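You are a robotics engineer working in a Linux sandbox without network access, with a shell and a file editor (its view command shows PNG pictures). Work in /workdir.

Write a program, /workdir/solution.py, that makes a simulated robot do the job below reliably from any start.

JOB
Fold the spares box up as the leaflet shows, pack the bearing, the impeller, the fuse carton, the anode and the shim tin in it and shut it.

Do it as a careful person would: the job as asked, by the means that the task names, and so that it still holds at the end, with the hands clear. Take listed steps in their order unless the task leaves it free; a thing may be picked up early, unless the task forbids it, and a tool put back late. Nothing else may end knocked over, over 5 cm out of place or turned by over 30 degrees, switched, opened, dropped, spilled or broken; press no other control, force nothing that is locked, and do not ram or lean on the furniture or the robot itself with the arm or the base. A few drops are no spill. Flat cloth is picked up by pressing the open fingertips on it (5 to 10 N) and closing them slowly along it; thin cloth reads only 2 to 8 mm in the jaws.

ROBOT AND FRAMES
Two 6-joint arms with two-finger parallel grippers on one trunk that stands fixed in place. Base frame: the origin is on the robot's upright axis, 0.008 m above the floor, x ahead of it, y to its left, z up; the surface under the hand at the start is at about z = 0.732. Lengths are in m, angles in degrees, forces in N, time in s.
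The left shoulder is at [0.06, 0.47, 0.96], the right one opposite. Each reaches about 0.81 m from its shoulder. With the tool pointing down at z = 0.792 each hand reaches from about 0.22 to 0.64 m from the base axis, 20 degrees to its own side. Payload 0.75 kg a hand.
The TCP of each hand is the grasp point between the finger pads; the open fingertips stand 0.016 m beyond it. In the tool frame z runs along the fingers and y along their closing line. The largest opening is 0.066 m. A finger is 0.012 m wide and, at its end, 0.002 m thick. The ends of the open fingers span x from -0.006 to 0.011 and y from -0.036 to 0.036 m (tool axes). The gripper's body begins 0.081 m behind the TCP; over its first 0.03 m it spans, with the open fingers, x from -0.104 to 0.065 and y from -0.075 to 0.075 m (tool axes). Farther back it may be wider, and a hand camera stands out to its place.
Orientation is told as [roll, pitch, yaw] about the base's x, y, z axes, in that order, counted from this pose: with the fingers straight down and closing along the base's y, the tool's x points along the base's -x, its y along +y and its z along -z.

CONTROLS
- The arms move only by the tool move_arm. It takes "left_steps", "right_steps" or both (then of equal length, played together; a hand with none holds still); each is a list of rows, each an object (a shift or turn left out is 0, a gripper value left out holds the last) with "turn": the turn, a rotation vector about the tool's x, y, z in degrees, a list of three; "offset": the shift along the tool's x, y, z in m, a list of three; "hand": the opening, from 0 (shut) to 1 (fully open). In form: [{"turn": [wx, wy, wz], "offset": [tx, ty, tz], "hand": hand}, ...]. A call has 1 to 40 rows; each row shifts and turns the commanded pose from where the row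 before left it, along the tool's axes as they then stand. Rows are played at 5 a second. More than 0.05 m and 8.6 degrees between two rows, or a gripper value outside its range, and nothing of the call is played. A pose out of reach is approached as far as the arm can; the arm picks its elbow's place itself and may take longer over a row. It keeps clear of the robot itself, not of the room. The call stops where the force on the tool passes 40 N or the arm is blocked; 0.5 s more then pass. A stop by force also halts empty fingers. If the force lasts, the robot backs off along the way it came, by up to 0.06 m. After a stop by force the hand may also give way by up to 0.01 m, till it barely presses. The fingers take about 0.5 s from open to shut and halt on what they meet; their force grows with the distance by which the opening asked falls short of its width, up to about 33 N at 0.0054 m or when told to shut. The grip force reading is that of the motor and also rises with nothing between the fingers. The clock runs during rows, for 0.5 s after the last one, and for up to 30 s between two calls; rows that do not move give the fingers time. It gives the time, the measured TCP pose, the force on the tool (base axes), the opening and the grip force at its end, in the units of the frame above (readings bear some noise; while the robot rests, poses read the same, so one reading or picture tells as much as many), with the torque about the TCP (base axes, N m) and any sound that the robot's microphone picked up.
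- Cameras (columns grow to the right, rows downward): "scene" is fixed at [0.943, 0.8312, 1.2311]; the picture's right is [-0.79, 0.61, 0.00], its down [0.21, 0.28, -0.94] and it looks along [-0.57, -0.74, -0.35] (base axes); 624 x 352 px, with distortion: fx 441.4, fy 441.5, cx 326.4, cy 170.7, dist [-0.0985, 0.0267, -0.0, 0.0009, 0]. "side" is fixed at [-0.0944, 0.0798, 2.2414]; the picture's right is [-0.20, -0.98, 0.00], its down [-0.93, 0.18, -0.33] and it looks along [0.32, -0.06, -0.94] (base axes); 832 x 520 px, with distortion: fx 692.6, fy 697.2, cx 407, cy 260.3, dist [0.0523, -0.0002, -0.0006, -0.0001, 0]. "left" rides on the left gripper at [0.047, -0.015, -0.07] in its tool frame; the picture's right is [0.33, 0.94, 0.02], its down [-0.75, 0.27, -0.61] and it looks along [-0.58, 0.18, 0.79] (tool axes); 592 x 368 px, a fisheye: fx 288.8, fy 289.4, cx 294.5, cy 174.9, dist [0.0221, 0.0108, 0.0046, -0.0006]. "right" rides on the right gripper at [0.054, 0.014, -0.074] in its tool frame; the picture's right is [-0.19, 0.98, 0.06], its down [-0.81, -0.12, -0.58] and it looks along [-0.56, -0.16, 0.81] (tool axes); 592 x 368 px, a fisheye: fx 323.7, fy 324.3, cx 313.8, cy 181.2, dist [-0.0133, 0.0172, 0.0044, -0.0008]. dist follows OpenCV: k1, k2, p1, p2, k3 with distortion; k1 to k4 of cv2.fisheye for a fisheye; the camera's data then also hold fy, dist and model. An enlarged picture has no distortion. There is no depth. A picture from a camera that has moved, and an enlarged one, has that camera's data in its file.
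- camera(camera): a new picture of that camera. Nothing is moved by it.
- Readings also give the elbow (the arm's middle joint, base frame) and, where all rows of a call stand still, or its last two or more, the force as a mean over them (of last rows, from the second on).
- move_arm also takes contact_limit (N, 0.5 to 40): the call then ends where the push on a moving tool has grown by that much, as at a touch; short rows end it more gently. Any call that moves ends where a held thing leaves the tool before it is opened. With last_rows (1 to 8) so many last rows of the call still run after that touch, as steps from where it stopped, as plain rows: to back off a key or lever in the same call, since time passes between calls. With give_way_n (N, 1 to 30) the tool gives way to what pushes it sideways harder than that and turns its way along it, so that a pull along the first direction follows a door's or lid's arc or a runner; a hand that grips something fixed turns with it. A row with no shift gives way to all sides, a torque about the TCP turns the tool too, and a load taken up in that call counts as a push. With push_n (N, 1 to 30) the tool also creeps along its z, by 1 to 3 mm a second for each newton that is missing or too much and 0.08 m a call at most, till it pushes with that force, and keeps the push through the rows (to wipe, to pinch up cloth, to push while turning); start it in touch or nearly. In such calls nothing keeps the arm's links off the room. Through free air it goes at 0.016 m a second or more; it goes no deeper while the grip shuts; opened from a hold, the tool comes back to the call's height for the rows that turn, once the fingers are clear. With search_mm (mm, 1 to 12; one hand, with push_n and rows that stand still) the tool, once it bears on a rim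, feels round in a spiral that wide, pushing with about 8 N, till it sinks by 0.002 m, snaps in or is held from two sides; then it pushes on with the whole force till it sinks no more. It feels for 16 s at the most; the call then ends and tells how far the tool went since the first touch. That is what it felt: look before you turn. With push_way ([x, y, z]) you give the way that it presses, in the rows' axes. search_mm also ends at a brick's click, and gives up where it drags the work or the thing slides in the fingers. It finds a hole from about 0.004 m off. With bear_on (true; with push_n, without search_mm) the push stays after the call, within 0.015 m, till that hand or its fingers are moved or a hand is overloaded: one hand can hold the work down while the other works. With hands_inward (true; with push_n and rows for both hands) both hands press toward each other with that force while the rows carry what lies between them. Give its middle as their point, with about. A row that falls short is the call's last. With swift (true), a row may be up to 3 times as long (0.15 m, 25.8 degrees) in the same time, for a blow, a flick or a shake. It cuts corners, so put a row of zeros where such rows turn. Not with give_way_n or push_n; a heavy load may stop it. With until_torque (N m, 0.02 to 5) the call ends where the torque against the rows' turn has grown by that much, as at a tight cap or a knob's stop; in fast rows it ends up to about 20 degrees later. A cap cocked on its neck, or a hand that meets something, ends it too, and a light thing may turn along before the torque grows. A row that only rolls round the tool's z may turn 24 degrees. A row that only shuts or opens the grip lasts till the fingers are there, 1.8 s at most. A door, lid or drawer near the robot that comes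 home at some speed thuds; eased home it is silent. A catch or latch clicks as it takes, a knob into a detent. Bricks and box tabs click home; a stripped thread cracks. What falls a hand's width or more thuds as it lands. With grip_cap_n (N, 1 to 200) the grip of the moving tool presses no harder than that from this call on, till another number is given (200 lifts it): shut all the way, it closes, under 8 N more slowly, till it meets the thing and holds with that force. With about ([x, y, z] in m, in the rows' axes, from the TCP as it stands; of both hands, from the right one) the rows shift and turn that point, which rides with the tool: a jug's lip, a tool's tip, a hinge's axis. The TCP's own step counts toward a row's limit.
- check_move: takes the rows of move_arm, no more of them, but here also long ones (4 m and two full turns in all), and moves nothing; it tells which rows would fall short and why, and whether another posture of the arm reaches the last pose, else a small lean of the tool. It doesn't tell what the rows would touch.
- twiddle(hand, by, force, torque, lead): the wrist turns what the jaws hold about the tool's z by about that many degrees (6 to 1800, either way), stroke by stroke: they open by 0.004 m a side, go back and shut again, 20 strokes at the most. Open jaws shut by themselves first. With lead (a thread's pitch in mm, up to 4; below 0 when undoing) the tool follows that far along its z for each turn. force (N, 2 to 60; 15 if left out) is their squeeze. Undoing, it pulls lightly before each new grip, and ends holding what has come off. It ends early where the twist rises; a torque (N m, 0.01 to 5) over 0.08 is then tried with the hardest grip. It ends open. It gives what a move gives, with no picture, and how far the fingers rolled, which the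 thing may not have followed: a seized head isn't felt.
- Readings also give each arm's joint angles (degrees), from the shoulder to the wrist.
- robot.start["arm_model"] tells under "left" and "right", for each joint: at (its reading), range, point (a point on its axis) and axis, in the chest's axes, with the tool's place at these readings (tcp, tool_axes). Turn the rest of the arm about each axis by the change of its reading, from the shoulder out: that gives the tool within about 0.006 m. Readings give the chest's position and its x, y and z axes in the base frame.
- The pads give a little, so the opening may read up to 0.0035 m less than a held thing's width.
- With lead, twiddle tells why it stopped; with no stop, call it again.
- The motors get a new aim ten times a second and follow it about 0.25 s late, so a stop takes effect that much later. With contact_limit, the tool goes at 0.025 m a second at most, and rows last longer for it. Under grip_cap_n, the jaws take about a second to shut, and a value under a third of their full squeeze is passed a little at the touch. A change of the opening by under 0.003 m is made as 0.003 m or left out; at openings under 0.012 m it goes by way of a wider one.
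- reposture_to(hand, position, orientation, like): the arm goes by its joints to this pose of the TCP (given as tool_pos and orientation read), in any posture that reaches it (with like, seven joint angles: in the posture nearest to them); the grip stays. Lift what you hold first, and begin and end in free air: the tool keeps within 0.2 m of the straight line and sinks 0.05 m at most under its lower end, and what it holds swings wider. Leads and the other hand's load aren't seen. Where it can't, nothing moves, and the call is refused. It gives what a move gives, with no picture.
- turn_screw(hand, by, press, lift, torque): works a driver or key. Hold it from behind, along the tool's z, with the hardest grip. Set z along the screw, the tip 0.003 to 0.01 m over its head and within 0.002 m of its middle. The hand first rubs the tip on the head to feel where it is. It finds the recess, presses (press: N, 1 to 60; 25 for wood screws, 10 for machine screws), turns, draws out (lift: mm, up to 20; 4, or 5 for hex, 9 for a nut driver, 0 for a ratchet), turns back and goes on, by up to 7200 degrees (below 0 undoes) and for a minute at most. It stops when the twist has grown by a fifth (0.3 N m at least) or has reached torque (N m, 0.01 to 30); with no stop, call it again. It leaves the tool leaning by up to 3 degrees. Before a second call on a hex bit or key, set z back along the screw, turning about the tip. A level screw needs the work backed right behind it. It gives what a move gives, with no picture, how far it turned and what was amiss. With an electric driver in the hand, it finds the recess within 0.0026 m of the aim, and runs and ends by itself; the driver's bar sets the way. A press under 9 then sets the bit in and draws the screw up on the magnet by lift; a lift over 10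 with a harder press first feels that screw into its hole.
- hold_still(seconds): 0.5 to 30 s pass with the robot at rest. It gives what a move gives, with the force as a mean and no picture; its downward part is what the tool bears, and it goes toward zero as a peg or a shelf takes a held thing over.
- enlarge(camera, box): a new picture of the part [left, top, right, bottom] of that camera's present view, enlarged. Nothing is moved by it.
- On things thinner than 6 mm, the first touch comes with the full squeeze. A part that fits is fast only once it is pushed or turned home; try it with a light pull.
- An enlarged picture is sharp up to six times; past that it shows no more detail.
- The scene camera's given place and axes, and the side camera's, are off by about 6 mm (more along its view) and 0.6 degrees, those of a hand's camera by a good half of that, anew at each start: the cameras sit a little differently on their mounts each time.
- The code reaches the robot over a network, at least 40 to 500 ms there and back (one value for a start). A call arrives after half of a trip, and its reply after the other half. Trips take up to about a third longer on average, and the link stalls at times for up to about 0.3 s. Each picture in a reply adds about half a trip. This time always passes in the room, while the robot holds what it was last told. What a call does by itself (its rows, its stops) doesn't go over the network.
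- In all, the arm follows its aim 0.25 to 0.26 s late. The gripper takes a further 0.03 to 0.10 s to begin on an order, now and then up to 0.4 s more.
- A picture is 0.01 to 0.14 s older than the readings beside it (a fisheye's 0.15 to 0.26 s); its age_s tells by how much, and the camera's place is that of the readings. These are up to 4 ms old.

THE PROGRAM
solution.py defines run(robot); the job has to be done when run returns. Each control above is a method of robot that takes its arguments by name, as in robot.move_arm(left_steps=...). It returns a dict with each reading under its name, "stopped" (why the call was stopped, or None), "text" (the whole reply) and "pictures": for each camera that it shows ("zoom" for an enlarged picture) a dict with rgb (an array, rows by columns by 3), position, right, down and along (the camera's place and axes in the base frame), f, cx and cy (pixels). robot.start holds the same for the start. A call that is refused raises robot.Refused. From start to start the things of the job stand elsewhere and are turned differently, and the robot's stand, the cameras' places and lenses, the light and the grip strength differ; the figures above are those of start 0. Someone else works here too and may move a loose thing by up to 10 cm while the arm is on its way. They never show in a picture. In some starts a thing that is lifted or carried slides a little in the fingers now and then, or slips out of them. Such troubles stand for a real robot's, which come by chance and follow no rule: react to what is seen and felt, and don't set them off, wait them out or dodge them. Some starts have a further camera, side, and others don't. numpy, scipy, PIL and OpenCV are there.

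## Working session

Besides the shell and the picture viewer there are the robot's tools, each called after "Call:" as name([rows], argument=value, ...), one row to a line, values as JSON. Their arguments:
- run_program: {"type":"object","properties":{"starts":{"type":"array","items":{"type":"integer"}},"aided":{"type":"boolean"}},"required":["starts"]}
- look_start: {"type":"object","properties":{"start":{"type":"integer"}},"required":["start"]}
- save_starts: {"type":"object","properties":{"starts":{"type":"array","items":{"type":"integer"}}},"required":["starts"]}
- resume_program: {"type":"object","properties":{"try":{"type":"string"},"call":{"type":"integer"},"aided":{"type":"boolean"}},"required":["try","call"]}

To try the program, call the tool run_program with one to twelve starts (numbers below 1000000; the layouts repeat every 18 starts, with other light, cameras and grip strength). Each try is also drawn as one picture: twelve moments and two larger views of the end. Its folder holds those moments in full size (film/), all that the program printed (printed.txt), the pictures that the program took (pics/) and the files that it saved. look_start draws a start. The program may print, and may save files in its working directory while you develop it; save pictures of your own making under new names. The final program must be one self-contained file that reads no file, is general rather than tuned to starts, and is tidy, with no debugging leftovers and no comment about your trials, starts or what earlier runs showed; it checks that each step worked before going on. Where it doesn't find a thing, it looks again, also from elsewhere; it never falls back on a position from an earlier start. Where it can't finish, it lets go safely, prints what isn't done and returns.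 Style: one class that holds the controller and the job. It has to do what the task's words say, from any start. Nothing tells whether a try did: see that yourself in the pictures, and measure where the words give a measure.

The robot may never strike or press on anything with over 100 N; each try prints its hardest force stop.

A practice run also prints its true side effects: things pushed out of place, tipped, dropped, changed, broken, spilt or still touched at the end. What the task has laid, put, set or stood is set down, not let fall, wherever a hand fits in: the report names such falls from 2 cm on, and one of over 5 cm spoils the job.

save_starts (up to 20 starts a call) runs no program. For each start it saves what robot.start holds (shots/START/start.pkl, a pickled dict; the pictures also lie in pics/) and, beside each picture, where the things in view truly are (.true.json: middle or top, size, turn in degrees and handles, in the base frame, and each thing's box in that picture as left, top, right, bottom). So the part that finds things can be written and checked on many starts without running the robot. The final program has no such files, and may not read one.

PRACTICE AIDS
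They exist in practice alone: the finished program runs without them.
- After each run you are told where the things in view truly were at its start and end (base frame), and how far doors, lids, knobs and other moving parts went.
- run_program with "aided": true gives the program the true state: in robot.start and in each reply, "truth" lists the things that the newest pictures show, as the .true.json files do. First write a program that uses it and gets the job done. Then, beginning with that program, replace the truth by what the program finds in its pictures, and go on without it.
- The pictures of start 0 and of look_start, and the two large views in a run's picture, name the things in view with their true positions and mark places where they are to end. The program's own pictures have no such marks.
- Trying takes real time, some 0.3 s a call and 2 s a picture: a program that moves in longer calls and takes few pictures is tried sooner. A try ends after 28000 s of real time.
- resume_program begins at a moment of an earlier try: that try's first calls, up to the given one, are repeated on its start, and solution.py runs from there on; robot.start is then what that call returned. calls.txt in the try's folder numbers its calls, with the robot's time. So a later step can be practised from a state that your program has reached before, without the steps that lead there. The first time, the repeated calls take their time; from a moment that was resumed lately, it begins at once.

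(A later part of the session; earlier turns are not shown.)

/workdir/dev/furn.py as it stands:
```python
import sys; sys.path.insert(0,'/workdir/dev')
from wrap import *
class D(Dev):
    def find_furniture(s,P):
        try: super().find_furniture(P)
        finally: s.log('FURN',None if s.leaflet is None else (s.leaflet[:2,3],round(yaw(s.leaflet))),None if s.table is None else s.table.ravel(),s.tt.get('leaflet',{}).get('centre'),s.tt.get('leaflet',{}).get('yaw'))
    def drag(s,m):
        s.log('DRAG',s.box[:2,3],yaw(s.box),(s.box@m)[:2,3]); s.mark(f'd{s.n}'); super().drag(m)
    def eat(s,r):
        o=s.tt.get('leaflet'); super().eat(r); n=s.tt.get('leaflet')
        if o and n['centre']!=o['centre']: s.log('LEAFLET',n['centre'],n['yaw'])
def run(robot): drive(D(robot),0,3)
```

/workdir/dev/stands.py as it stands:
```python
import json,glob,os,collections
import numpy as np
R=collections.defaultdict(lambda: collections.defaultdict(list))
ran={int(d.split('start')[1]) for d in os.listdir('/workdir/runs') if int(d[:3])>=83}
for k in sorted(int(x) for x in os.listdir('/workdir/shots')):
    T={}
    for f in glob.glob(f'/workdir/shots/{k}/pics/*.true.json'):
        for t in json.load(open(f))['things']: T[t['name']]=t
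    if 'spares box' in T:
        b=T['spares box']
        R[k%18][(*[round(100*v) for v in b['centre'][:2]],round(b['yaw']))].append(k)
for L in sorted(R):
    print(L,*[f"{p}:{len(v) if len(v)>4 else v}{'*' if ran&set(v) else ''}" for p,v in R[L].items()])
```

View /workdir/runs/107_start332/film.png

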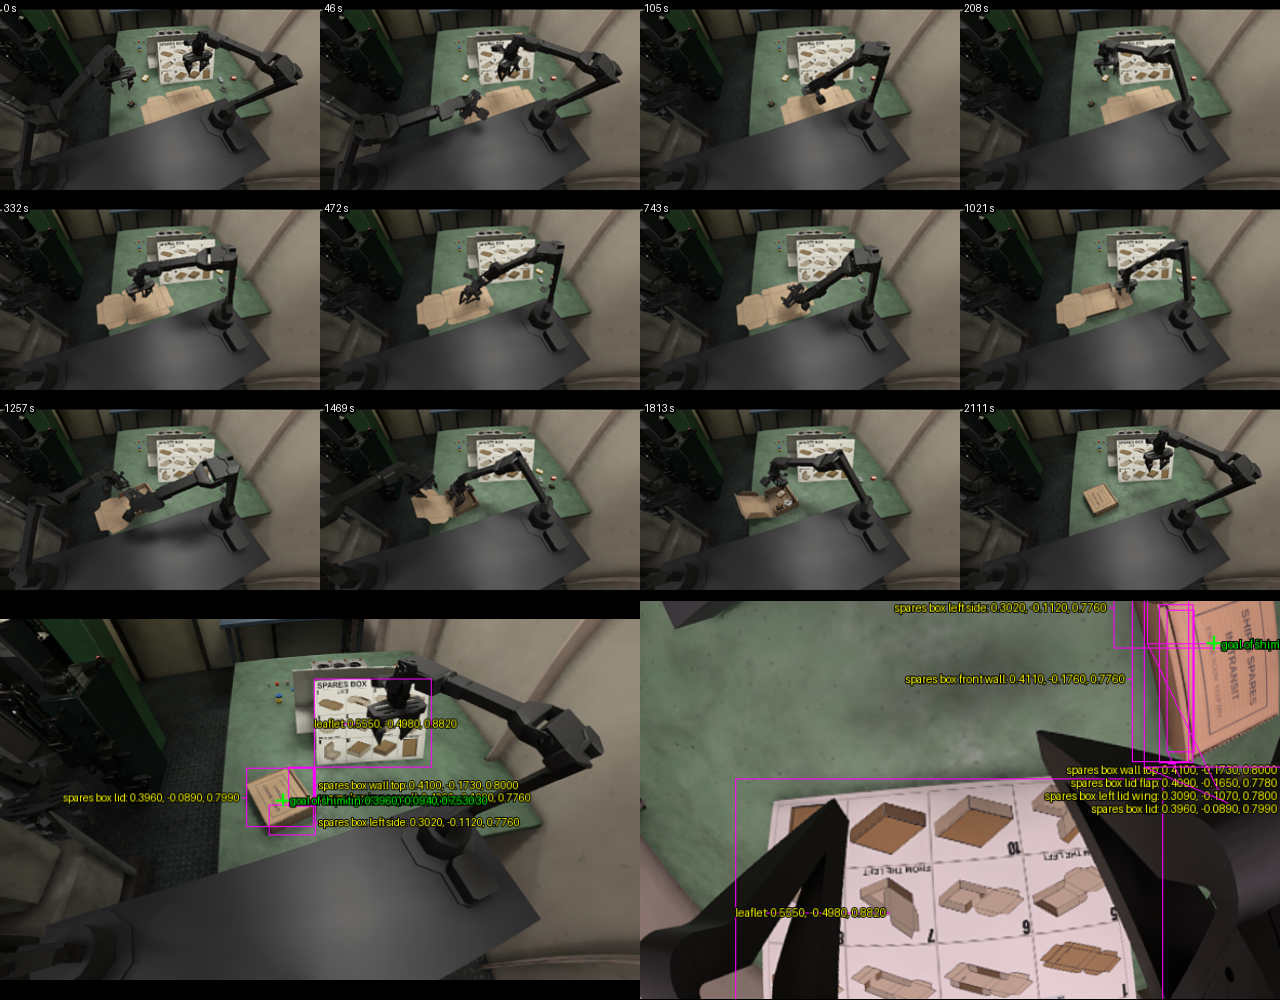

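```bash
cd /workdir && sed -n 400,680p src/e_job.py; cat dev/full.py; sed -n 20,166p src/b_motion.py
```

```text
        far, near = (89 + 41 * cos(np.clip(self.angles[name + " wing"], 92, 104)) for name in SIDES.values())
        return ((far, 76, near, 67) - reach[..., ::len(COMPASS) // 4]).min(-1)

    def bars_lid(self, name):
        return self.shapes[name].height > HEADROOM or self.lid_gap(extents(self.shapes[name], self.packed[name])) < 0

    def lays(self, shape, targets):
        """The ways to lay a spare at these places, shifted clear of walls and packed spares, with their gaps and shifts."""
        shifts = np.mgrid[-15:16:3, -15:16:3].reshape(2, -1)
        laid = at(*shifts)[:, None] @ (targets[:, None] @ COMPASS).reshape(-1, 4, 4)
        reach, distances = extents(shape, laid), norm(shifts.T)
        gaps = np.where(in_box(laid), self.lid_gap(reach), 99)
        for name, place in self.packed.items():
            gaps = np.minimum(gaps, -(reach + np.roll(extents(self.shapes[name], place), len(COMPASS) // 2)).min(-1))
        best = (gaps.clip(max=8.5) - .15 * distances[:, None]).argmax(0), np.arange(gaps.shape[1])
        return laid[best], gaps[best], distances[best[0]]

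    def gape(self, place, span):
        """How wide the jaws open to take a spare; less so in the box, where the walls are near."""
        return min(span + (14 if in_box(inv(self.box) @ place) else 26), JAWS)

    def plan_transfer(self, name, targets):
        """The merit, hand, width, grasp and last pose with which a spare is best taken to one of these places."""
        (length, width, height, period, _), place = self.shapes[name], self.spares.pop(name)
        above, plans = at(z=np.array([8, 60])), []
        for hand, pitch, span in product(HANDS, PITCHES, {length} if height > HEADROOM else {width, length}):
            squares = range(90 * (span > width), 360, period)
            headings, skews, rolls = np.array(list(product(squares, (0, 8, -8, 16, -16), (0, 8, -8, 16, -16)))).T
            starts = inv(self.box) @ place @ grasp(headings + skews, pitch, rolls)
            if self.joint_room(hand, self.postures(hand, self.box @ starts)).max() < -60 and plans:
                continue
            rooms = self.margins(hand, above @ starts[:, None], self.box, self.gape(place, span), off_box=True)
            tips = [in_box(starts @ at(0, g * (span / 2 + 3))) for g in SIDES]
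            rooms = np.interp(rooms, [-500, 2, 12, 25], [-1500, 2, 12, 12.2]) - 50 * (tips[0] != tips[1])
            rooms -= .6 * np.abs(rolls) + .6 * np.abs(skews) * (period > 20)
            nearest_first = np.argsort(norm((self.box @ targets)[:, :3, 3] - SHOULDER[hand]))
            laid, gaps, shifts = self.lays(self.shapes[name], targets[nearest_first])
            ends = laid @ grasp(squares[0], pitch)
            fits = np.minimum(self.margins(hand, above @ ends[:, None], self.box, span + 6, off_box=True), gaps - 2)
            fits = np.interp(fits, [-500, -2, 5, 25], [-1500, -3, 7.5, 8])
            fits -= 4.5 * (np.arange(len(ends)) // len(COMPASS)) + .3 * shifts
            merit = rooms.max() + fits.max() - abs(pitch) / 8 - 12 * (span > width)
            plans.append((merit, hand, span, starts[rooms.argmax()], ends[fits.argmax()]))
        self.spares[name] = place
        return max(plans, key=lambda plan: plan[0])

    def lookout(self, hand, start):
        """A pose short of a grasp, tilted if need be, from which the camera looks down on the spare."""
        poses = at(z=12) @ start @ ry([0, 14, -14]) @ at(z=70)
        heights = (poses @ self.lenses[hand]["seat"])[:, 2, 3]
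        merits = np.minimum(self.merits(hand, poses[:, None], self.box, off_box=True), (heights - 100) / 3)
        return poses[merits.clip(max=0).argmax()]

    def follow(self, picture, name, start):
        """The grasp corrected by what a picture shows of the spare, or None if that is no longer there."""
        place, shape = self.spares.pop(name), self.shapes[name]
        if not self.spot([picture], name, place) or self.shapes[name][:3] != shape[:3]:
            return None
        if shape.height > LYING and is_near(self.spares[name][:3, 3], place):  # a tall shape is better measured from afar
            self.spares[name] = place
        shift, own = inv(place) @ self.spares[name], inv(self.box) @ place
        angle = ((yaw(shift) + shape.period / 2) % shape.period - shape.period / 2) * (shape.period > 20)
        if norm(shift[:3, 3]) > 10 or abs(angle) > 10:
            return None
        if self.camera(picture)[2, 3] - self.box[2, 3] < 80:  # too flat a view to measure by
            return start
        return own @ at(*shift[:3, 3]) @ rz(angle) @ inv(own) @ start

    def approach(self, name, targets):
        """Bring the open jaws just over a spare, following it if it is moved meanwhile; gives the plan that then holds."""
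        place, missed = self.box, []
        for _ in range(5):
            require(name in self.spares or self.seek([name], place), f"the {name} is not to be seen")
            _, hand, span, start, end = self.plan_transfer(name, targets)
            self.park(OTHER[hand])
            self.travel(hand, self.lookout(hand, start))
            place, picture = self.spares[name], self.label(self.snap(hand))
            for other, known in self.spares.items():
                if other != name and norm((known - place)[:2, 3]) < 180:
                    self.spot([picture], other, known)
            start = self.follow(picture, name, start)
            if start is not None:
                place = self.spares[name]
                self.go(hand, at(z=self.shapes[name].height + 6) @ start, self.gape(place, span), step=20, grip_cap_n=200)
                closer = self.follow(self.label(self.snap(hand)), name, start)
                if closer is not None:
                    return hand, span, closer, end
                if any(norm((place - earlier)[:2, 3]) < 6 for earlier in missed):
                    return hand, span, start, end  # it has not moved; the hand's shadow hides it
                missed.append(place)
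            self.rise(hand, 75)
        raise RuntimeError(f"the {name} does not stay in sight")

    def leaning(self, hand, name, start):
        """A grasp tilted about the closing line, in the nearest place that has room for that."""
        shifts = np.mgrid[-150:151:15, -150:151:15].reshape(2, -1)
        ends = (at(*shifts, 2)[:, None] @ start @ at(z=7) @ ry([-45, 45]) @ at(z=-7)).reshape(-1, 4, 4)
        middles = (self.box @ ends)[:, :3, 3]
        room = np.min([box_distance(ends[:, :3, 3], self.angles, PIECES[1:]), self.scene_distance(middles),
                       self.spare_distance(middles, name), 50 * self.on_top(middles, 50)], 0) - 38
        room = np.minimum(room, self.margins(hand, at(z=np.array([0, 72])) @ ends[:, None], self.box, off_box=True))
        return ends[(room - norm((ends - start)[:, :3, 3]) / 20).argmax()]

    def pick_and_place(self, hand, name, span, start, end):
        start = at(*(self.aimed(hand) - self.reached(hand))[:2, 3]) @ start
        self.spares.pop(name, None)
        try:
            self.go(hand, start)
            self.go(hand, at(z=np.clip((start - self.reached(hand))[2, 3], -8, 0)) @ start)
            width = self.grip(hand, 0, SQUEEZE[name])
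            require(span - 16 < width < span + 9, f"the {name} is not in the jaws")
            self.load = name
            self.go(hand, at(z=32) @ start)
            self.travel(hand, at(z=72) @ end, None)
            self.go(hand, [at(z=12) @ end, at(z=-2) @ end])
            require(self.opening(hand) > width - 12, f"the {name} has slipped out")
        except RuntimeError:
            self.upset.add(name)
            self.let_go()
            self.seek([name], self.box @ self.aimed(hand))
            raise
        self.load, self.spares[name] = None, at(*(self.box @ end @ at(z=7))[:2, 3], self.box[2, 3])
        self.grip(hand, self.opening(hand) + 9)
        self.go(hand, [end @ at(z=12), at(z=65) @ end], step=20)

    def transfer(self, name, targets):
        """Take a spare to one of these places of the box frame; gives the hand that did it."""
        hand, span, start, end = self.approach(name, targets)
        if self.shapes[name].height > HEADROOM:  # it has landed on its edge; set down leaning, it sinks onto its face
            start = at(z=self.shapes[name].height / 2 - 12) @ start
            self.spares.pop(name, None)
            self.pick_and_place(hand, name, span, start, self.leaning(hand, name, start))
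            self.shapes[name] = SPARES[name][0]
            hand, span, start, end = self.approach(name, targets)
            require(self.shapes[name].height <= HEADROOM, f"the {name} still stands on its edge")
        self.pick_and_place(hand, name, span, start, end)
        return hand

    def stow(self, name):
        """Lay a spare in a free place of the box; gives the hand that did it."""
        taken = [norm((SLOTS - place)[:, :2, 3]).argmin() for place in self.packed.values()]
        count = len(SLOTS) - (SPARES[name][0].length > 54)  # the last one, in the middle, is tight for a long spare
        targets = SLOTS[[slot for slot in range(count) if slot not in taken] or [-1]]
        if name in self.spares and self.plan_transfer(name, targets)[0] < -10:
            self.set_aside(name, self.box)  # no grasp that reaches it where it lies has room in the box
        return self.transfer(name, targets)

    def take_stock(self, hand, name):
        """See that a spare is in the box, and note how everything in there now lies."""
        pictures = self.look(hand)
        require(self.spot(pictures, name, self.spares[name]) or self.seek([name], self.box), f"the {name} is not to be seen")
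        for other, place in self.packed.items():
            self.spot(pictures, other, self.box @ place)
        for each, place in list(self.spares.items()):
            self.packed.pop(each, None)
            if in_box(inv(self.box) @ place):
                self.packed[each] = inv(self.box) @ self.spares.pop(each)
        require(name in self.packed, f"the {name} is not in the box")

    def pack(self, name):
        """Pack a spare, and lay anew any that would keep the lid from going down."""
        self.let_go()
        for each in SPARES:
            if each in self.spares and in_box(inv(self.box) @ self.spares[each]):  # left there by a move that broke off
                self.take_stock(RIGHT, each)
        if not self.packed or self.gaps(self.box).min(initial=99) < 45:
            self.make_room("lid", gap=75)
        for each in [name, *list(SPARES)[:list(SPARES).index(name) + 1]]:
            if each in self.packed and self.bars_lid(each):
                self.spares[each] = self.box @ self.packed.pop(each)
            if each not in self.packed:
                self.take_stock(self.stow(each), each)

    def shut(self):
        if self.angles["back wall"] + self.angles["lid"] < 168:
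            self.begin("lid", "back wall", "flap")
            self.seat_tabs()  # carrying the box by its front wall draws them up a little
            self.tip_lid()
            self.tuck_flap()
        above, on = self.choose(RIGHT, LID_PAT)
        self.travel(RIGHT, above)
        self.go(RIGHT, on)
        self.rise(RIGHT, 110)
        self.look(RIGHT, SHUT)
        require(self.angles["back wall"] + self.angles["lid"] > 177.5, "the lid has not stayed down")

    def tip_lid(self):
        """The left hand brings the lid over the box and stays there, while the right one keeps the box from sliding."""
        push, back = self.choose(LEFT, lid_push(), 30), self.choose(RIGHT, BACKSTOP)
        self.travel(RIGHT, back[0])
        self.go(RIGHT, back[1])
        self.travel(LEFT, push[0], 0)
        self.angles.update(AJAR)
        self.go(LEFT, push[1:], np.interp(LID_PUSH[1:, 0], [30, 70], [0, JAWS]), grip_cap_n=200)
        self.go(RIGHT, back[0], step=20)

    def tuck_flap(self):
        tuck, openings = flap_tuck()
        self.busy, self.angles["back wall"] = LEFT, 90
        try:
            self.look(RIGHT, {"flap": self.angles["flap"], "lid": 58})
            require(self.angles["back wall"] + self.angles["lid"] > 130, "the lid has not come over")
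            tuck = self.choose(RIGHT, tuck, 45)
            self.travel(RIGHT, tuck[0], openings[0])
            self.go(RIGHT, tuck[1:6], openings[1:6], step=5, grip_cap_n=200)
            self.go(LEFT, at(0, 4) @ self.aimed(LEFT))  # the back wall leans back, so the flap clears the front one
            self.go(RIGHT, tuck[6:], openings[6:], step=5)
        finally:
            self.busy = None
            self.angles.update(AJAR)
            self.go(LEFT, at(0, [20, 110], [40, 70]) @ self.aimed(LEFT))
        self.rise(RIGHT, 110)
        self.look(RIGHT, SHUT)
        require(self.angles["back wall"] + self.angles["lid"] > 168, "the flap has not gone in")

    # ------------------------------------------------------------ the job

    def let_go(self):
        """Set down a spare that is held, open both hands and take them out of the box."""
        self.busy, load, self.load = None, self.load, None
        for hand in HANDS:
            self.set_press(hand, 0)
            squeezing = self.reply[hand + "_grip_force"] > 2
            if load and squeezing and 15 < self.opening(hand) < 60:
                with suppress(RuntimeError):
                    self.go(hand, at(z=5 - self.aimed(hand)[2, 3]) @ self.aimed(hand), contact_limit=18)
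            if load or squeezing or self.opening(hand) < 22:
                self.grip(hand, self.opening(hand) + 24)
            self.rise(hand, 75)

    def steps(self):
        """What is to be done, and how."""
        def both(task, step, *hand):
            return [(task.format(name), step, g, *hand) for g, name in SIDES.items()]

        return [("find the blank", self.fetch_blank),
                *both("fold up the {} side", self.fold_side),
                *both("fold in the {} front ear", self.fold_ear, RIGHT),
                ("raise the front wall", self.raise_front_wall),
                ("roll the front wall over and lock its tabs", self.lock_front_wall),
                *both("fold in the {} back ear", self.fold_ear, LEFT),
                ("raise the back wall", self.raise_back_wall),
                *both("fold in the {} wing", self.fold_wing),
                ("fold in the flap", self.fold_flap),
                *[("pack the " + name, self.pack, name) for name in SPARES],
                ("shut the lid", self.shut)]

    def attempt(self, step, *arguments):
        """Try a step a few times, looking at the box anew after each failure."""
        for retry in range(5):
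            try:
                if retry:
                    self.let_go()
                if retry and self.surveyed:
                    self.look(LEFT if "lid" in self.loose else RIGHT)
                self.loose = []
                step(*arguments)
                return True
            except (RuntimeError, self.robot.Refused) as trouble:
                self.report(trouble)
        return False

    def report(self, trouble):
        print("Trouble:", trouble)

    def work(self):
        steps = self.steps()
        while steps and self.attempt(*steps[0][1:]):
            steps.pop(0)
        for action in (self.let_go, lambda: self.park(RIGHT), lambda: self.park(LEFT)):
            self.attempt(action)
        print("Not done: " + "; ".join(step[0] for step in steps) if steps else "The box is packed and shut.")


def run(robot):
    SparesBox(robot).work()

import sys; sys.path.insert(0,'/workdir/dev')
from wrap import *
def run(robot): drive(Dev(robot))
        self.surveyed, self.clicked = False, False  # whether the blank has been found, and the tabs have been heard
        self.outcomes = [{}]  # changes of the angles that the arms have to allow for

    # ------------------------------------------------------------ moving

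    def call(self, name, **arguments):
        reply = getattr(self.robot, name)(**arguments)
        if "left_tool_pos" in reply:
            self.reply = reply
        self.clicked |= "click" in reply["text"]
        return reply

    def opening(self, hand):
        return 1000 * self.reply[hand + "_opening"]

    def read_pose(self, hand):
        roll, pitch, heading = self.reply[hand + "_orientation"]
        place = 1000 * np.array(self.reply[hand + "_tool_pos"])
        return at(*place) @ rz(heading) @ ry(pitch) @ rx(roll) @ ry(180) @ TCP_TO_HAND

    def true_joints(self, hand):
        return joints(hand, self.read_pose(hand)) + self.zero[hand]

    def postures(self, hand, poses):
        """Joint angles for poses of the base frame."""
        return joints(hand, inv(self.stand[hand]) @ poses)

    def reached(self, hand):
        return inv(self.box) @ self.stand[hand] @ forward(hand, self.true_joints(hand))

    def aimed(self, hand):
        return inv(self.box) @ self.stand[hand] @ forward(hand, self.aim[hand])

    def command(self, hand, q):
        return q - self.zero[hand] - lag(hand, q, self.way[hand]) + [0, self.trim[hand], 0, 0, 0, 0]

    def anchor(self, hand, q):
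        """Give the arm an absolute command in free air, since rows only tell changes."""
        tcp = forward(hand, q) @ inv(TCP_TO_HAND)
        orientation = Rotation.from_matrix((tcp @ ry(180))[:3, :3]).as_euler("xyz", degrees=True)
        self.call("reposture_to", hand=hand, position=(tcp[:3, 3] / 1000).tolist(), orientation=orientation.tolist(),
                  like=np.insert(q * JOINT_SIGN[hand], 2, 0).tolist())
        self.sent[hand], self.way[hand] = q, np.zeros(6)
        self.aim[hand] = q + self.zero[hand] + lag(hand, q, self.way[hand])
        self.adrift.discard(hand)

    def rows_to(self, hand, command, opening):
        whole = to_vector(inv(forward(hand, self.sent[hand])) @ forward(hand, command))
        count = 1 + int(max(norm(whole[:3]) / 45, norm(whole[3:]) / 8))
        tcps = forward(hand, np.linspace(self.sent[hand], command, count + 1)) @ inv(TCP_TO_HAND)
        self.sent[hand] = command
        grip = {} if opening is None else {"hand": float(np.clip(opening / JAWS, 0, 1))}
        return [{"offset": (v[:3] / 1000).tolist(), "turn": v[3:].tolist(), **grip}
                for v in to_vector(inv(tcps[:-1]) @ tcps[1:])]

    def play(self, hand, path, openings=None, **options):
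        """Move through joint angles, a row each, with commands that allow for the joints' lag."""
        waiting = []
        for q, opening in zip(path, np.broadcast_to(openings, len(path))):
            change = q - self.aim[hand]
            way = np.where(np.abs(change) > .01, np.sign(change), self.way[hand])
            if self.trim[hand]:
                way[1] = 1
            reverses = way[1] != self.way[hand][1] and abs(change[1]) > .17
            self.way[hand] = way
            if reverses:
                waiting.append((self.command(hand, self.aim[hand]), opening))
            waiting.append((self.command(hand, q), opening))
            self.aim[hand] = q
        while waiting:
            rows, owners = [], []
            for index, (command, opening) in enumerate(waiting):
                if len(rows) > 34:
                    break
                rows += self.rows_to(hand, command, opening)
                owners += [index] * (len(rows) - len(owners))
            reply = self.call("move_arm", **{hand + "_steps": rows}, **options)
            stopped = reply["stopped"] or "out of reach" in reply["text"] and f"the {hand} hand does not reach"
            if not stopped:
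                waiting = waiting[owners[-1] + 1:]
                continue
            # A stop resets the commands of both hands to where they are.
            for each in HANDS:
                self.sent[each] = joints(each, self.read_pose(each))
                self.adrift.add(each)
            if self.load or "left the tool" not in stopped:
                self.aim[hand], self.trim[hand] = self.true_joints(hand), 0
                raise RuntimeError(stopped)
            self.play(OTHER[hand], [self.aim[OTHER[hand]]])
            row = next((int(word) for word in stopped.split() if word.isdigit()), 1)
            waiting = waiting[owners[min(max(row, 1), len(owners)) - 1]:]

    def can_follow(self, hand, path):
        return self.joint_room(hand, path).min() > UTMOST and np.abs(np.diff([self.aim[hand], *path], axis=0)).max() < 60

    def go(self, hand, poses, openings=None, step=12, **options):
        """Move in straight lines through poses of the box frame; a list of openings goes with the poses."""
        poses = np.reshape(poses, (-1, 4, 4))
        last, path, marks = self.aimed(hand), [], [0]
        for pose in poses:
            change = to_vector(inv(last) @ pose)
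            count = int(max(1, np.ceil(norm(change[:3]) / step - .01), np.ceil(norm(change[3:]) / 6.5)))
            path += [last @ from_vector(change * (i + 1) / count) for i in range(count)]
            marks.append(len(path))
            last = pose
        if np.ndim(openings):
            openings = np.interp(np.arange(len(path)) + 1, marks, np.r_[self.opening(hand), openings])
        path = self.postures(hand, self.box @ np.array(path))
        require(self.can_follow(hand, path), f"the {hand} hand does not reach")
        self.play(hand, path, openings, **options)

    def grip(self, hand, opening, force=200):
        self.play(hand, [self.aim[hand]], opening, grip_cap_n=force)
        return self.opening(hand)

    def give(self, hand):
        """Degrees by which the shoulder yields to a newton under the fingertips."""
        return norm((forward(hand, self.aim[hand])[:3, 3] - SHOULDER[hand])[:2]) / SHOULDER_STIFFNESS

    def deflection(self, hand):
        """How far each joint is from where it would rest in free air."""
        return joints(hand, self.read_pose(hand)) - self.sent[hand] - lag(hand, self.aim[hand], self.way[hand])

    def set_press(self, hand, force):
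        """Press down by the shoulder alone from the next move on; a lower Cartesian aim would drag the card."""
        self.trim[hand] = force * self.give(hand) + .3 if force else 0

    def press(self, hand, force):
        self.set_press(hand, force)
        for _ in range(4):
            self.play(hand, [self.aim[hand]])
            missing = force * self.give(hand) + self.deflection(hand)[1]
            if missing < .17:
                return
            self.trim[hand] += 1.15 * missing
        raise RuntimeError(f"the {hand} hand finds nothing to press on")

    def rise(self, hand, height, opening=None):
        """Lift the hand to that height: straight up, or else by the shoulder alone."""
        self.set_press(hand, 0)
        lift = height - self.aimed(hand)[2, 3]
        if lift > 8:
            lifts = np.linspace(0, lift, 2 + int(lift / 20))[1:]
            path = self.postures(hand, self.box @ at(z=lifts) @ self.aimed(hand))
            if not self.can_follow(hand, path):
                path = self.aim[hand] - np.outer(lifts, [0, .1, 0, 0, 0, 0])
            self.play(hand, path, opening)
```

```bash
cd /workdir && sed 's/drive(D(robot),0,3)/drive(D(robot),0,13)/' dev/furn.py > solution.py
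```

```text
(no output)
```

Call:
run_program(starts=[345,180,332], aided=true)

```text
start 345: the program ran to its end; ended at 1291 s after 461 calls; force stops 1, the hardest at 40 N; side effects: none; picture: runs/108_start345/film.png
truly, at the start (base frame, m): spares box middle [0.3, -0.286, 0.751], turned -10.0 degrees; bearing middle [0.553, -0.059, 0.76], turned 79.0 degrees; spares box inside top [0.3, -0.285, 0.752], turned -10.0 degrees; impeller middle [0.22, -0.577, 0.76], turned -119.0 degrees; fuse carton middle [0.367, -0.547, 0.759], turned -8.0 degrees; anode middle [0.488, 0.125, 0.759], turned -170.0 degrees; shim tin middle [0.291, -0.638, 0.759], turned 142.0 degrees; spares box lid middle [0.334, -0.082, 0.751], turned to 0.0 degrees (shut 90.0, open 0.0); spares box left lid wing middle [0.225, -0.061, 0.751], turned to 0.0 degrees (shut 90.0, open 0.0); spares box lid flap middle [0.35, 0.013, 0.751], turned to 0.0 degrees (shut 90.0, open 0.0); leaflet middle [0.546, -0.377, 0.882], turned -98.0 degrees; spares box right front ear middle [0.401, -0.412, 0.751], turned to -0.0 degrees (shut 90.0, open 0.0); spares box back wall middle [0.317, -0.182, 0.751], turned to -0.0 degrees (shut 90.0, open 0.0); spares box left back ear middle [0.198, -0.162, 0.751], turned to 0.0 degrees (shut 90.0, open 0.0); spares box inner wall middle [0.273, -0.446, 0.751], turned to -0.0 degrees (shut 90.0, open 0.0); spares box wall top middle [0.278, -0.419, 0.751], turned to -0.0 degrees (shut 90.0, open 0.0)
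truly, at the end (base frame, m): spares box middle [0.4, 0.038, 0.751], turned -10.0 degrees; bearing middle [0.452, -0.688, 0.76], turned 40.0 degrees; spares box inside top [0.4, 0.04, 0.752], turned -10.0 degrees; impeller middle [0.22, -0.577, 0.76], turned -119.0 degrees; fuse carton middle [0.367, -0.547, 0.759], turned -8.0 degrees; anode middle [0.266, 0.188, 0.759], turned -144.0 degrees; shim tin middle [0.291, -0.638, 0.759], turned 142.0 degrees; spares box lid flap middle [0.445, 0.284, 0.885], turned to 50.1 degrees (shut 90.0, open 0.0); spares box back wall middle [0.418, 0.138, 0.765], turned to 34.6 degrees (shut 90.0, open 0.0); spares box right back ear middle [0.481, 0.1, 0.775], turned to 96.2 degrees (shut 90.0, open 0.0); spares box left back ear middle [0.346, 0.124, 0.775], turned to 96.1 degrees (shut 90.0, open 0.0); spares box right side middle [0.495, 0.021, 0.775], turned to 90.3 degrees (shut 90.0, open 0.0); spares box left side middle [0.305, 0.055, 0.775], turned to 90.8 degrees (shut 90.0, open 0.0); spares box wall top middle [0.386, -0.039, 0.8], turned to 85.1 degrees (shut 90.0, open 0.0); spares box inner wall middle [0.386, -0.036, 0.776], turned to 94.0 degrees (shut 90.0, open 0.0); spares box front wall middle [0.385, -0.043, 0.775], turned to 89.4 degrees (shut 90.0, open 0.0)
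truly, parts that move: spares box lid turns from 90 (shut) to 0 (open) degrees: 0 at the start, -1.9 to 12.6 on the way, -0.3 at the end; spares box left lid wing turns from 90 (shut) to 0 (open) degrees: 0 at the start, 0 to 172 on the way, 93.3 at the end; spares box lid flap turns from 90 (shut) to 0 (open) degrees: 0 at the start, -17.6 to 54.7 on the way, 50.1 at the end; spares box right front ear turns from 90 (shut) to 0 (open) degrees: -0 at the start, -22.6 to 172 on the way, 90.3 at the end; spares box back wall turns from 90 (shut) to 0 (open) degrees: -0 at the start, -0.2 to 90.7 on the way, 34.6 at the end; spares box left back ear turns from 90 (shut) to 0 (open) degrees: 0 at the start, -13.6 to 172 on the way, 96.1 at the end; spares box inner wall turns from 90 (shut) to 0 (open) degrees: -0 at the start, -0 to 110.6 on the way, 94 at the end; spares box wall top turns from 90 (shut) to 0 (open) degrees: -0 at the start, -0 to 97.3 on the way, 85.1 at the end

start 180: the program ran to its end; ended at 1711 s after 589 calls; force stops 0; side effects: none; picture: runs/108_start180/film.png
truly, at the start (base frame, m): spares box middle [0.359, -0.493, 0.741], turned 0.0 degrees; bearing middle [0.683, -0.162, 0.75], turned 98.0 degrees; spares box inside top [0.359, -0.491, 0.742], turned 0.0 degrees; impeller middle [0.6, -0.794, 0.75], turned -150.0 degrees; fuse carton middle [0.375, -0.813, 0.749], turned -85.0 degrees; anode middle [0.513, -0.687, 0.749], turned 122.0 degrees; shim tin middle [0.488, 0.048, 0.75], turned -106.0 degrees; spares box lid flap middle [0.357, -0.189, 0.741], turned to 0.0 degrees (shut 90.0, open 0.0); spares box back wall middle [0.358, -0.387, 0.741], turned to -0.0 degrees (shut 90.0, open 0.0);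 spares box right back ear middle [0.479, -0.386, 0.741], turned to 0.0 degrees (shut 90.0, open 0.0); spares box lid middle [0.358, -0.286, 0.741], turned to 0.0 degrees (shut 90.0, open 0.0); spares box left back ear middle [0.237, -0.388, 0.741], turned to 0.0 degrees (shut 90.0, open 0.0); spares box right side middle [0.48, -0.492, 0.741], turned to 0.0 degrees (shut 90.0, open 0.0); spares box right lid wing middle [0.468, -0.282, 0.741], turned to 0.0 degrees (shut 90.0, open 0.0); spares box left lid wing middle [0.247, -0.283, 0.741], turned to 0.0 degrees (shut 90.0, open 0.0); spares box left side middle [0.238, -0.494, 0.741], turned to 0.0 degrees (shut 90.0, open 0.0)
truly, at the end (base frame, m): spares box middle [0.35, -0.114, 0.741], turned -1.0 degrees; bearing middle [0.683, -0.162, 0.75], turned 98.0 degrees; spares box inside top [0.35, -0.112, 0.742], turned -1.0 degrees; impeller middle [0.6, -0.794, 0.75], turned -150.0 degrees; fuse carton middle [0.375, -0.813, 0.749], turned -85.0 degrees; anode middle [0.513, -0.687, 0.749], turned 122.0 degrees; shim tin middle [0.493, 0.047, 0.75], turned -105.0 degrees; spares box lid flap middle [0.356, 0.134, 0.879], turned to 49.6 degrees (shut 90.0, open 0.0); spares box back wall middle [0.352, -0.012, 0.755], turned to 35.8 degrees (shut 90.0, open 0.0); spares box left back ear middle [0.282, -0.039, 0.765], turned to 101.3 degrees (shut 90.0, open 0.0); spares box right back ear middle [0.421, -0.039, 0.765], turned to 94.4 degrees (shut 90.0, open 0.0); spares box left side middle [0.254, -0.111, 0.766], turned to 90.0 degrees (shut 90.0, open 0.0); spares box right side middle [0.446, -0.116, 0.766], turned to 90.8 degrees (shut 90.0, open 0.0); spares box wall top middle [0.348, -0.192, 0.79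], turned to 85.6 degrees (shut 90.0, open 0.0); spares box lid middle [0.354, 0.07, 0.814], turned to -0.2 degrees (shut 90.0, open 0.0); spares box inner wall middle [0.348, -0.188, 0.766], turned to 93.5 degrees (shut 90.0, open 0.0)
truly, parts that move: spares box lid flap turns from 90 (shut) to 0 (open) degrees: 0 at the start, -39.8 to 54.9 on the way, 49.6 at the end; spares box back wall turns from 90 (shut) to 0 (open) degrees: -0 at the start, -0.7 to 90.9 on the way, 35.8 at the end; spares box right back ear turns from 90 (shut) to 0 (open) degrees: 0 at the start, -13.1 to 172 on the way, 94.4 at the end; spares box lid turns from 90 (shut) to 0 (open) degrees: 0 at the start, -2.1 to 11.9 on the way, -0.2 at the end; spares box left back ear turns from 90 (shut) to 0 (open) degrees: 0 at the start, -26.9 to 172 on the way, 101.3 at the end; spares box right side turns from 90 (shut) to 0 (open) degrees: 0 at the start, 0 to 140.9 on the way, 90.8 at the end; spares box right lid wing turns from 90 (shut) to 0 (open) degrees: 0 at the start, 0 to 172 on the way, 93.5 at the end; spares box left lid wing turns from 90 (shut) to 0 (open) degrees: 0 at the start, 0 to 172 on the way, 92.7 at the end

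start 332: the program ran to its end; ended at 1522 s after 526 calls; force stops 0; side effects: none; picture: runs/108_start332/film.png
truly, at the start (base frame, m): spares box middle [0.254, -0.401, 0.751], turned -4.0 degrees; bearing middle [0.284, -0.702, 0.76], turned 117.0 degrees; spares box inside top [0.254, -0.399, 0.753], turned -4.0 degrees; impeller middle [0.387, -0.027, 0.76], turned 144.0 degrees; fuse carton middle [0.586, -0.186, 0.76], turned 133.0 degrees; anode middle [0.372, -0.739, 0.759], turned 162.0 degrees; shim tin middle [0.353, -0.86, 0.76], turned -105.0 degrees; spares box right side middle [0.375, -0.409, 0.751], turned to 0.0 degrees (shut 90.0, open 0.0); spares box back wall middle [0.261, -0.295, 0.751], turned to -0.0 degrees (shut 90.0, open 0.0); spares box lid flap middle [0.275, -0.098, 0.751], turned to 0.0 degrees (shut 90.0, open 0.0); spares box right back ear middle [0.382, -0.304, 0.751], turned to 0.0 degrees (shut 90.0, open 0.0); spares box front wall middle [0.246, -0.507, 0.751], turned to -0.0 degrees (shut 90.0, open 0.0); spares box right front ear middle [0.367, -0.516, 0.751], turned to -0.0 degrees (shut 90.0, open 0.0); spares box wall top middle [0.244, -0.535, 0.751], turned to -0.0 degrees (shut 90.0, open 0.0); spares box left side middle [0.133, -0.392, 0.751], turned to 0.0 degrees (shut 90.0, open 0.0); leaflet middle [0.541, -0.5, 0.882], turned -101.0 degrees
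truly, at the end (base frame, m): spares box middle [0.401, -0.092, 0.751], turned 9.0 degrees; bearing middle [0.284, -0.702, 0.76], turned 117.0 degrees; spares box inside top [0.4, -0.091, 0.753], turned 9.0 degrees; impeller middle [0.298, -0.788, 0.76], turned 153.0 degrees; fuse carton middle [0.586, -0.186, 0.76], turned 133.0 degrees; anode middle [0.372, -0.739, 0.759], turned 162.0 degrees; shim tin middle [0.353, -0.86, 0.76], turned -105.0 degrees; spares box lid flap middle [0.363, 0.154, 0.888], turned to 49.5 degrees (shut 90.0, open 0.0); spares box back wall middle [0.385, 0.008, 0.766], turned to 35.3 degrees (shut 90.0, open 0.0); spares box left back ear middle [0.321, -0.028, 0.775], turned to 95.4 degrees (shut 90.0, open 0.0); spares box right back ear middle [0.457, -0.007, 0.775], turned to 94.3 degrees (shut 90.0, open 0.0); spares box left side middle [0.306, -0.107, 0.776], turned to 90.8 degrees (shut 90.0, open 0.0); spares box right side middle [0.496, -0.078, 0.776], turned to 91.0 degrees (shut 90.0, open 0.0); spares box wall top middle [0.413, -0.17, 0.801], turned to 86.2 degrees (shut 90.0, open 0.0); spares box lid middle [0.372, 0.09, 0.824], turned to -0.2 degrees (shut 90.0, open 0.0); spares box inner wall middle [0.412, -0.166, 0.777], turned to 93.0 degrees (shut 90.0, open 0.0)
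truly, parts that move: spares box right side turns from 90 (shut) to 0 (open) degrees: 0 at the start, 0 to 137.8 on the way, 91 at the end; spares box back wall turns from 90 (shut) to 0 (open) degrees: -0 at the start, -0 to 90.7 on the way, 35.3 at the end; spares box lid flap turns from 90 (shut) to 0 (open) degrees: 0 at the start, -41.8 to 55.1 on the way, 49.5 at the end; spares box right back ear turns from 90 (shut) to 0 (open) degrees: 0 at the start, -6.6 to 172 on the way, 94.3 at the end; spares box front wall turns from 90 (shut) to 0 (open) degrees: -0 at the start, -0.1 to 91.3 on the way, 89.4 at the end; spares box right front ear turns from 90 (shut) to 0 (open) degrees: -0 at the start, -6.6 to 172 on the way, 89.6 at the end; spares box wall top turns from 90 (shut) to 0 (open) degrees: -0 at the start, -0 to 97.3 on the way, 86.2 at the end; spares box left side turns from 90 (shut) to 0 (open) degrees: 0 at the start, 0 to 142.6 on the way, 90.8 at the end
```

```bash
cd /workdir && cp solution_105.py solution.py; for k in 345 180 332; do echo == $k; grep -B3 -A1 "force on the tool passed" runs/108_start$k/log.txt | cut -c1-170; done; grep -n "LEAFLET\|DRAG\|FURN\|MARK" runs/108_start332/log.txt | cut -c1-140
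```

```text
== 345
197 l fold_side/feel_height [-115   58    4] w66 N0 P-1  @1,0,-3,0
198 l feel_height/press [-116   59    0] w66 N0 P6  @1,0,-3,0
199 l fold_side [-45  57  29] w66 N1 P-2 ns119 @3,2,-3,-2
200 l fold_side [-34  56  22] w66 N1 P7 nbe-14 ns140 nfe-14 @5,1,-3,-2 stopped in row 5 (left hand): the force on the tool passed its limit at 40 N (the readings are from
201 l fold_side [-79  58  83] w66 N0 P15 nbe-0 ns72 nfe-0 @8,3,-3,-3
== 180
== 332
11:FURN (array([ 443., -476.]), -11) [-355. -175.  195.  580.] [0.541, -0.5, 0.882] -101.0
34:FURN (array([ 443., -476.]), -12) [-355. -500.  195.  570.] [0.541, -0.5, 0.882] -101.0
68:DRAG [ 250.9 -399.5] -4.204426707747349 [390.3 -92.1]
69:MARK d89 89 t=269 real=276
83:LEAFLET [0.542, -0.5, 0.882] -101.0
94:FURN (array([ 440., -488.]), -11) [-355. -280.  195.  590.] [0.542, -0.5, 0.882] -101.0
119:FURN (array([ 440., -491.]), -12) [-355. -495.  195.  590.] [0.542, -0.5, 0.882] -101.0
130:LEAFLET [0.747, -0.475, 0.882] 79.0
132:LEAFLET [0.542, -0.5, 0.882] -101.0
141:LEAFLET [0.747, -0.475, 0.882] 79.0
144:LEAFLET [0.542, -0.5, 0.882] -101.0
149:LEAFLET [0.747, -0.475, 0.882] 79.0
153:MARK s0 196 t=624 real=607
170:LEAFLET [0.542, -0.5, 0.882] -101.0
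188:MARK s1 232 t=712 real=682
222:MARK s2 268 t=796 real=755
237:MARK s3 284 t=844 real=806
249:MARK s4 297 t=883 real=851
283:MARK s5 332 t=975 real=925
336:MARK s6 390 t=1135 real=1056
353:MARK s7 408 t=1181 real=1109
367:MARK s8 423 t=1230 real=1178
396:MARK s9 453 t=1311 real=1268
423:MARK s10 483 t=1387 real=1374
449:MARK s11 512 t=1471 real=1494
462:MARK s12 526 t=1521 real=1548
463:MARK end 526 t=1521 real=1548
```

Call:
save_starts(starts=[1020,1021,1022,1023,1024,1025,1030,1031,1032,1033,1034,1035,1036,1037,1038,1039,1040,1041,1042,1043])

```text
shots/1020: start.pkl, pics/000_scene.true.json, pics/000_right.true.json, pics/000_left.true.json, pics/000_side.true.json
shots/1021: start.pkl, pics/000_scene.true.json, pics/000_right.true.json, pics/000_left.true.json, pics/000_side.true.json
shots/1022: start.pkl, pics/000_scene.true.json, pics/000_right.true.json, pics/000_left.true.json, pics/000_side.true.json
shots/1023: start.pkl, pics/000_scene.true.json, pics/000_right.true.json, pics/000_left.true.json, pics/000_side.true.json
shots/1024: start.pkl, pics/000_scene.true.json, pics/000_right.true.json, pics/000_left.true.json, pics/000_side.true.json
shots/1025: start.pkl, pics/000_scene.true.json, pics/000_right.true.json, pics/000_left.true.json, pics/000_side.true.json
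shots/1030: start.pkl, pics/000_scene.true.json, pics/000_right.true.json, pics/000_left.true.json, pics/000_side.true.json
shots/1031: start.pkl, pics/000_scene.true.json, pics/000_right.true.json, pics/000_left.true.json, pics/000_side.true.json
shots/1032: start.pkl, pics/000_scene.true.json, pics/000_right.true.json, pics/000_left.true.json, pics/000_side.true.json
shots/1033: start.pkl, pics/000_scene.true.json, pics/000_right.true.json, pics/000_left.true.json, pics/000_side.true.json
shots/1034: start.pkl, pics/000_scene.true.json, pics/000_right.true.json, pics/000_left.true.json, pics/000_side.true.json
shots/1035: start.pkl, pics/000_scene.true.json, pics/000_right.true.json, pics/000_left.true.json, pics/000_side.true.json
shots/1036: start.pkl, pics/000_scene.true.json, pics/000_right.true.json, pics/000_left.true.json, pics/000_side.true.json
shots/1037: start.pkl, pics/000_scene.true.json, pics/000_right.true.json, pics/000_left.true.json, pics/000_side.true.json
shots/1038: start.pkl, pics/000_scene.true.json, pics/000_right.true.json, pics/000_left.true.json, pics/000_side.true.json
shots/1039: start.pkl, pics/000_scene.true.json, pics/000_right.true.json, pics/000_left.true.json, pics/000_side.true.json
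shots/1040: start.pkl, pics/000_scene.true.json, pics/000_right.true.json, pics/000_left.true.json, pics/000_side.true.json
shots/1041: start.pkl, pics/000_scene.true.json, pics/000_right.true.json, pics/000_left.true.json, pics/000_side.true.json
shots/1042: start.pkl, pics/000_scene.true.json, pics/000_right.true.json, pics/000_left.true.json, pics/000_side.true.json
shots/1043: start.pkl, pics/000_scene.true.json, pics/000_right.true.json, pics/000_left.true.json, pics/000_side.true.json
```

Call:
save_starts(starts=[1048,1049,1050,1051,1052,1053,1054,1055,1056,1057,1058,1059,1060,1061,1066,1067,1069,1071,1072,1073])

```text
shots/1048: start.pkl, pics/000_scene.true.json, pics/000_right.true.json, pics/000_left.true.json, pics/000_side.true.json
shots/1049: start.pkl, pics/000_scene.true.json, pics/000_right.true.json, pics/000_left.true.json, pics/000_side.true.json
shots/1050: start.pkl, pics/000_scene.true.json, pics/000_right.true.json, pics/000_left.true.json, pics/000_side.true.json
shots/1051: start.pkl, pics/000_scene.true.json, pics/000_right.true.json, pics/000_left.true.json, pics/000_side.true.json
shots/1052: start.pkl, pics/000_scene.true.json, pics/000_right.true.json, pics/000_left.true.json, pics/000_side.true.json
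shots/1053: start.pkl, pics/000_scene.true.json, pics/000_right.true.json, pics/000_left.true.json, pics/000_side.true.json
shots/1054: start.pkl, pics/000_scene.true.json, pics/000_right.true.json, pics/000_left.true.json, pics/000_side.true.json
shots/1055: start.pkl, pics/000_scene.true.json, pics/000_right.true.json, pics/000_left.true.json, pics/000_side.true.json
shots/1056: start.pkl, pics/000_scene.true.json, pics/000_right.true.json, pics/000_left.true.json, pics/000_side.true.json
shots/1057: start.pkl, pics/000_scene.true.json, pics/000_right.true.json, pics/000_left.true.json, pics/000_side.true.json
shots/1058: start.pkl, pics/000_scene.true.json, pics/000_right.true.json, pics/000_left.true.json, pics/000_side.true.json
shots/1059: start.pkl, pics/000_scene.true.json, pics/000_right.true.json, pics/000_left.true.json, pics/000_side.true.json
shots/1060: start.pkl, pics/000_scene.true.json, pics/000_right.true.json, pics/000_left.true.json, pics/000_side.true.json
shots/1061: start.pkl, pics/000_scene.true.json, pics/000_right.true.json, pics/000_left.true.json, pics/000_side.true.json
shots/1066: start.pkl, pics/000_scene.true.json, pics/000_right.true.json, pics/000_left.true.json, pics/000_side.true.json
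shots/1067: start.pkl, pics/000_scene.true.json, pics/000_right.true.json, pics/000_left.true.json, pics/000_side.true.json
shots/1069: start.pkl, pics/000_scene.true.json, pics/000_right.true.json, pics/000_left.true.json, pics/000_side.true.json
shots/1071: start.pkl, pics/000_scene.true.json, pics/000_right.true.json, pics/000_left.true.json, pics/000_side.true.json
shots/1072: start.pkl, pics/000_scene.true.json, pics/000_right.true.json, pics/000_left.true.json, pics/000_side.true.json
shots/1073: start.pkl, pics/000_scene.true.json, pics/000_right.true.json, pics/000_left.true.json, pics/000_side.true.json
```

Call:
save_starts(starts=[1074,1076,1077,1078,1079,1084,1085,1087,1089,1090,1091,1092,1094,1095,1096,1097,1081,1082,1083,1086])

```text
shots/1074: start.pkl, pics/000_scene.true.json, pics/000_right.true.json, pics/000_left.true.json, pics/000_side.true.json
shots/1076: start.pkl, pics/000_scene.true.json, pics/000_right.true.json, pics/000_left.true.json, pics/000_side.true.json
shots/1077: start.pkl, pics/000_scene.true.json, pics/000_right.true.json, pics/000_left.true.json, pics/000_side.true.json
shots/1078: start.pkl, pics/000_scene.true.json, pics/000_right.true.json, pics/000_left.true.json, pics/000_side.true.json
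shots/1079: start.pkl, pics/000_scene.true.json, pics/000_right.true.json, pics/000_left.true.json, pics/000_side.true.json
shots/1084: start.pkl, pics/000_scene.true.json, pics/000_right.true.json, pics/000_left.true.json, pics/000_side.true.json
shots/1085: start.pkl, pics/000_scene.true.json, pics/000_right.true.json, pics/000_left.true.json, pics/000_side.true.json
shots/1087: start.pkl, pics/000_scene.true.json, pics/000_right.true.json, pics/000_left.true.json, pics/000_side.true.json
shots/1089: start.pkl, pics/000_scene.true.json, pics/000_right.true.json, pics/000_left.true.json, pics/000_side.true.json
shots/1090: start.pkl, pics/000_scene.true.json, pics/000_right.true.json, pics/000_left.true.json, pics/000_side.true.json
shots/1091: start.pkl, pics/000_scene.true.json, pics/000_right.true.json, pics/000_left.true.json, pics/000_side.true.json
shots/1092: start.pkl, pics/000_scene.true.json, pics/000_right.true.json, pics/000_left.true.json, pics/000_side.true.json
shots/1094: start.pkl, pics/000_scene.true.json, pics/000_right.true.json, pics/000_left.true.json, pics/000_side.true.json
shots/1095: start.pkl, pics/000_scene.true.json, pics/000_right.true.json, pics/000_left.true.json, pics/000_side.true.json
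shots/1096: start.pkl, pics/000_scene.true.json, pics/000_right.true.json, pics/000_left.true.json, pics/000_side.true.json
shots/1097: start.pkl, pics/000_scene.true.json, pics/000_right.true.json, pics/000_left.true.json, pics/000_side.true.json
shots/1081: start.pkl, pics/000_scene.true.json, pics/000_right.true.json, pics/000_left.true.json, pics/000_side.true.json
shots/1082: start.pkl, pics/000_scene.true.json, pics/000_right.true.json, pics/000_left.true.json, pics/000_side.true.json
shots/1083: start.pkl, pics/000_scene.true.json, pics/000_right.true.json, pics/000_left.true.json, pics/000_side.true.json
shots/1086: start.pkl, pics/000_scene.true.json, pics/000_right.true.json, pics/000_left.true.json, pics/000_side.true.json
```

```bash
cd /workdir && python3 dev/stands.py; df -h /workdir | tail -1
```

```text
0 (32, -24, 0):16 (36, -49, 0):[54, 126, 180, 1008]* (31, -44, 0):[144]*
1 (32, -11, 26):6 (42, -9, 26):[145, 163, 1009]*
2 (39, -6, 30):6 (46, -7, 30):[56, 74, 92, 164]*
3 (42, 1, 35):5 (30, -29, -10):5*
4 (33, -8, 2):9 (33, -8, 3):5
5 (36, -23, 7):13
6 (36, -11, 14):11 (32, -16, 14):[114]*
7 (34, -16, 1):13
8 (25, -15, -4):20 (25, -40, -4):[1016]
9 (38, -10, 21):13
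10 (30, -16, 4):13
11 (34, -14, 10):13
12 (38, -7, 35):13
13 (34, -24, -4):[13, 67, 1039, 1057] (29, -19, -4):[85, 121, 157]* (39, -19, -4):[139, 175, 1003, 1021]*
14 (35, -22, 31):13
15 (43, -10, 5):15*
16 (35, -12, 5):13
17 (38, 0, 34):13
/dev/vda        252G   14G   68G  17% /
```

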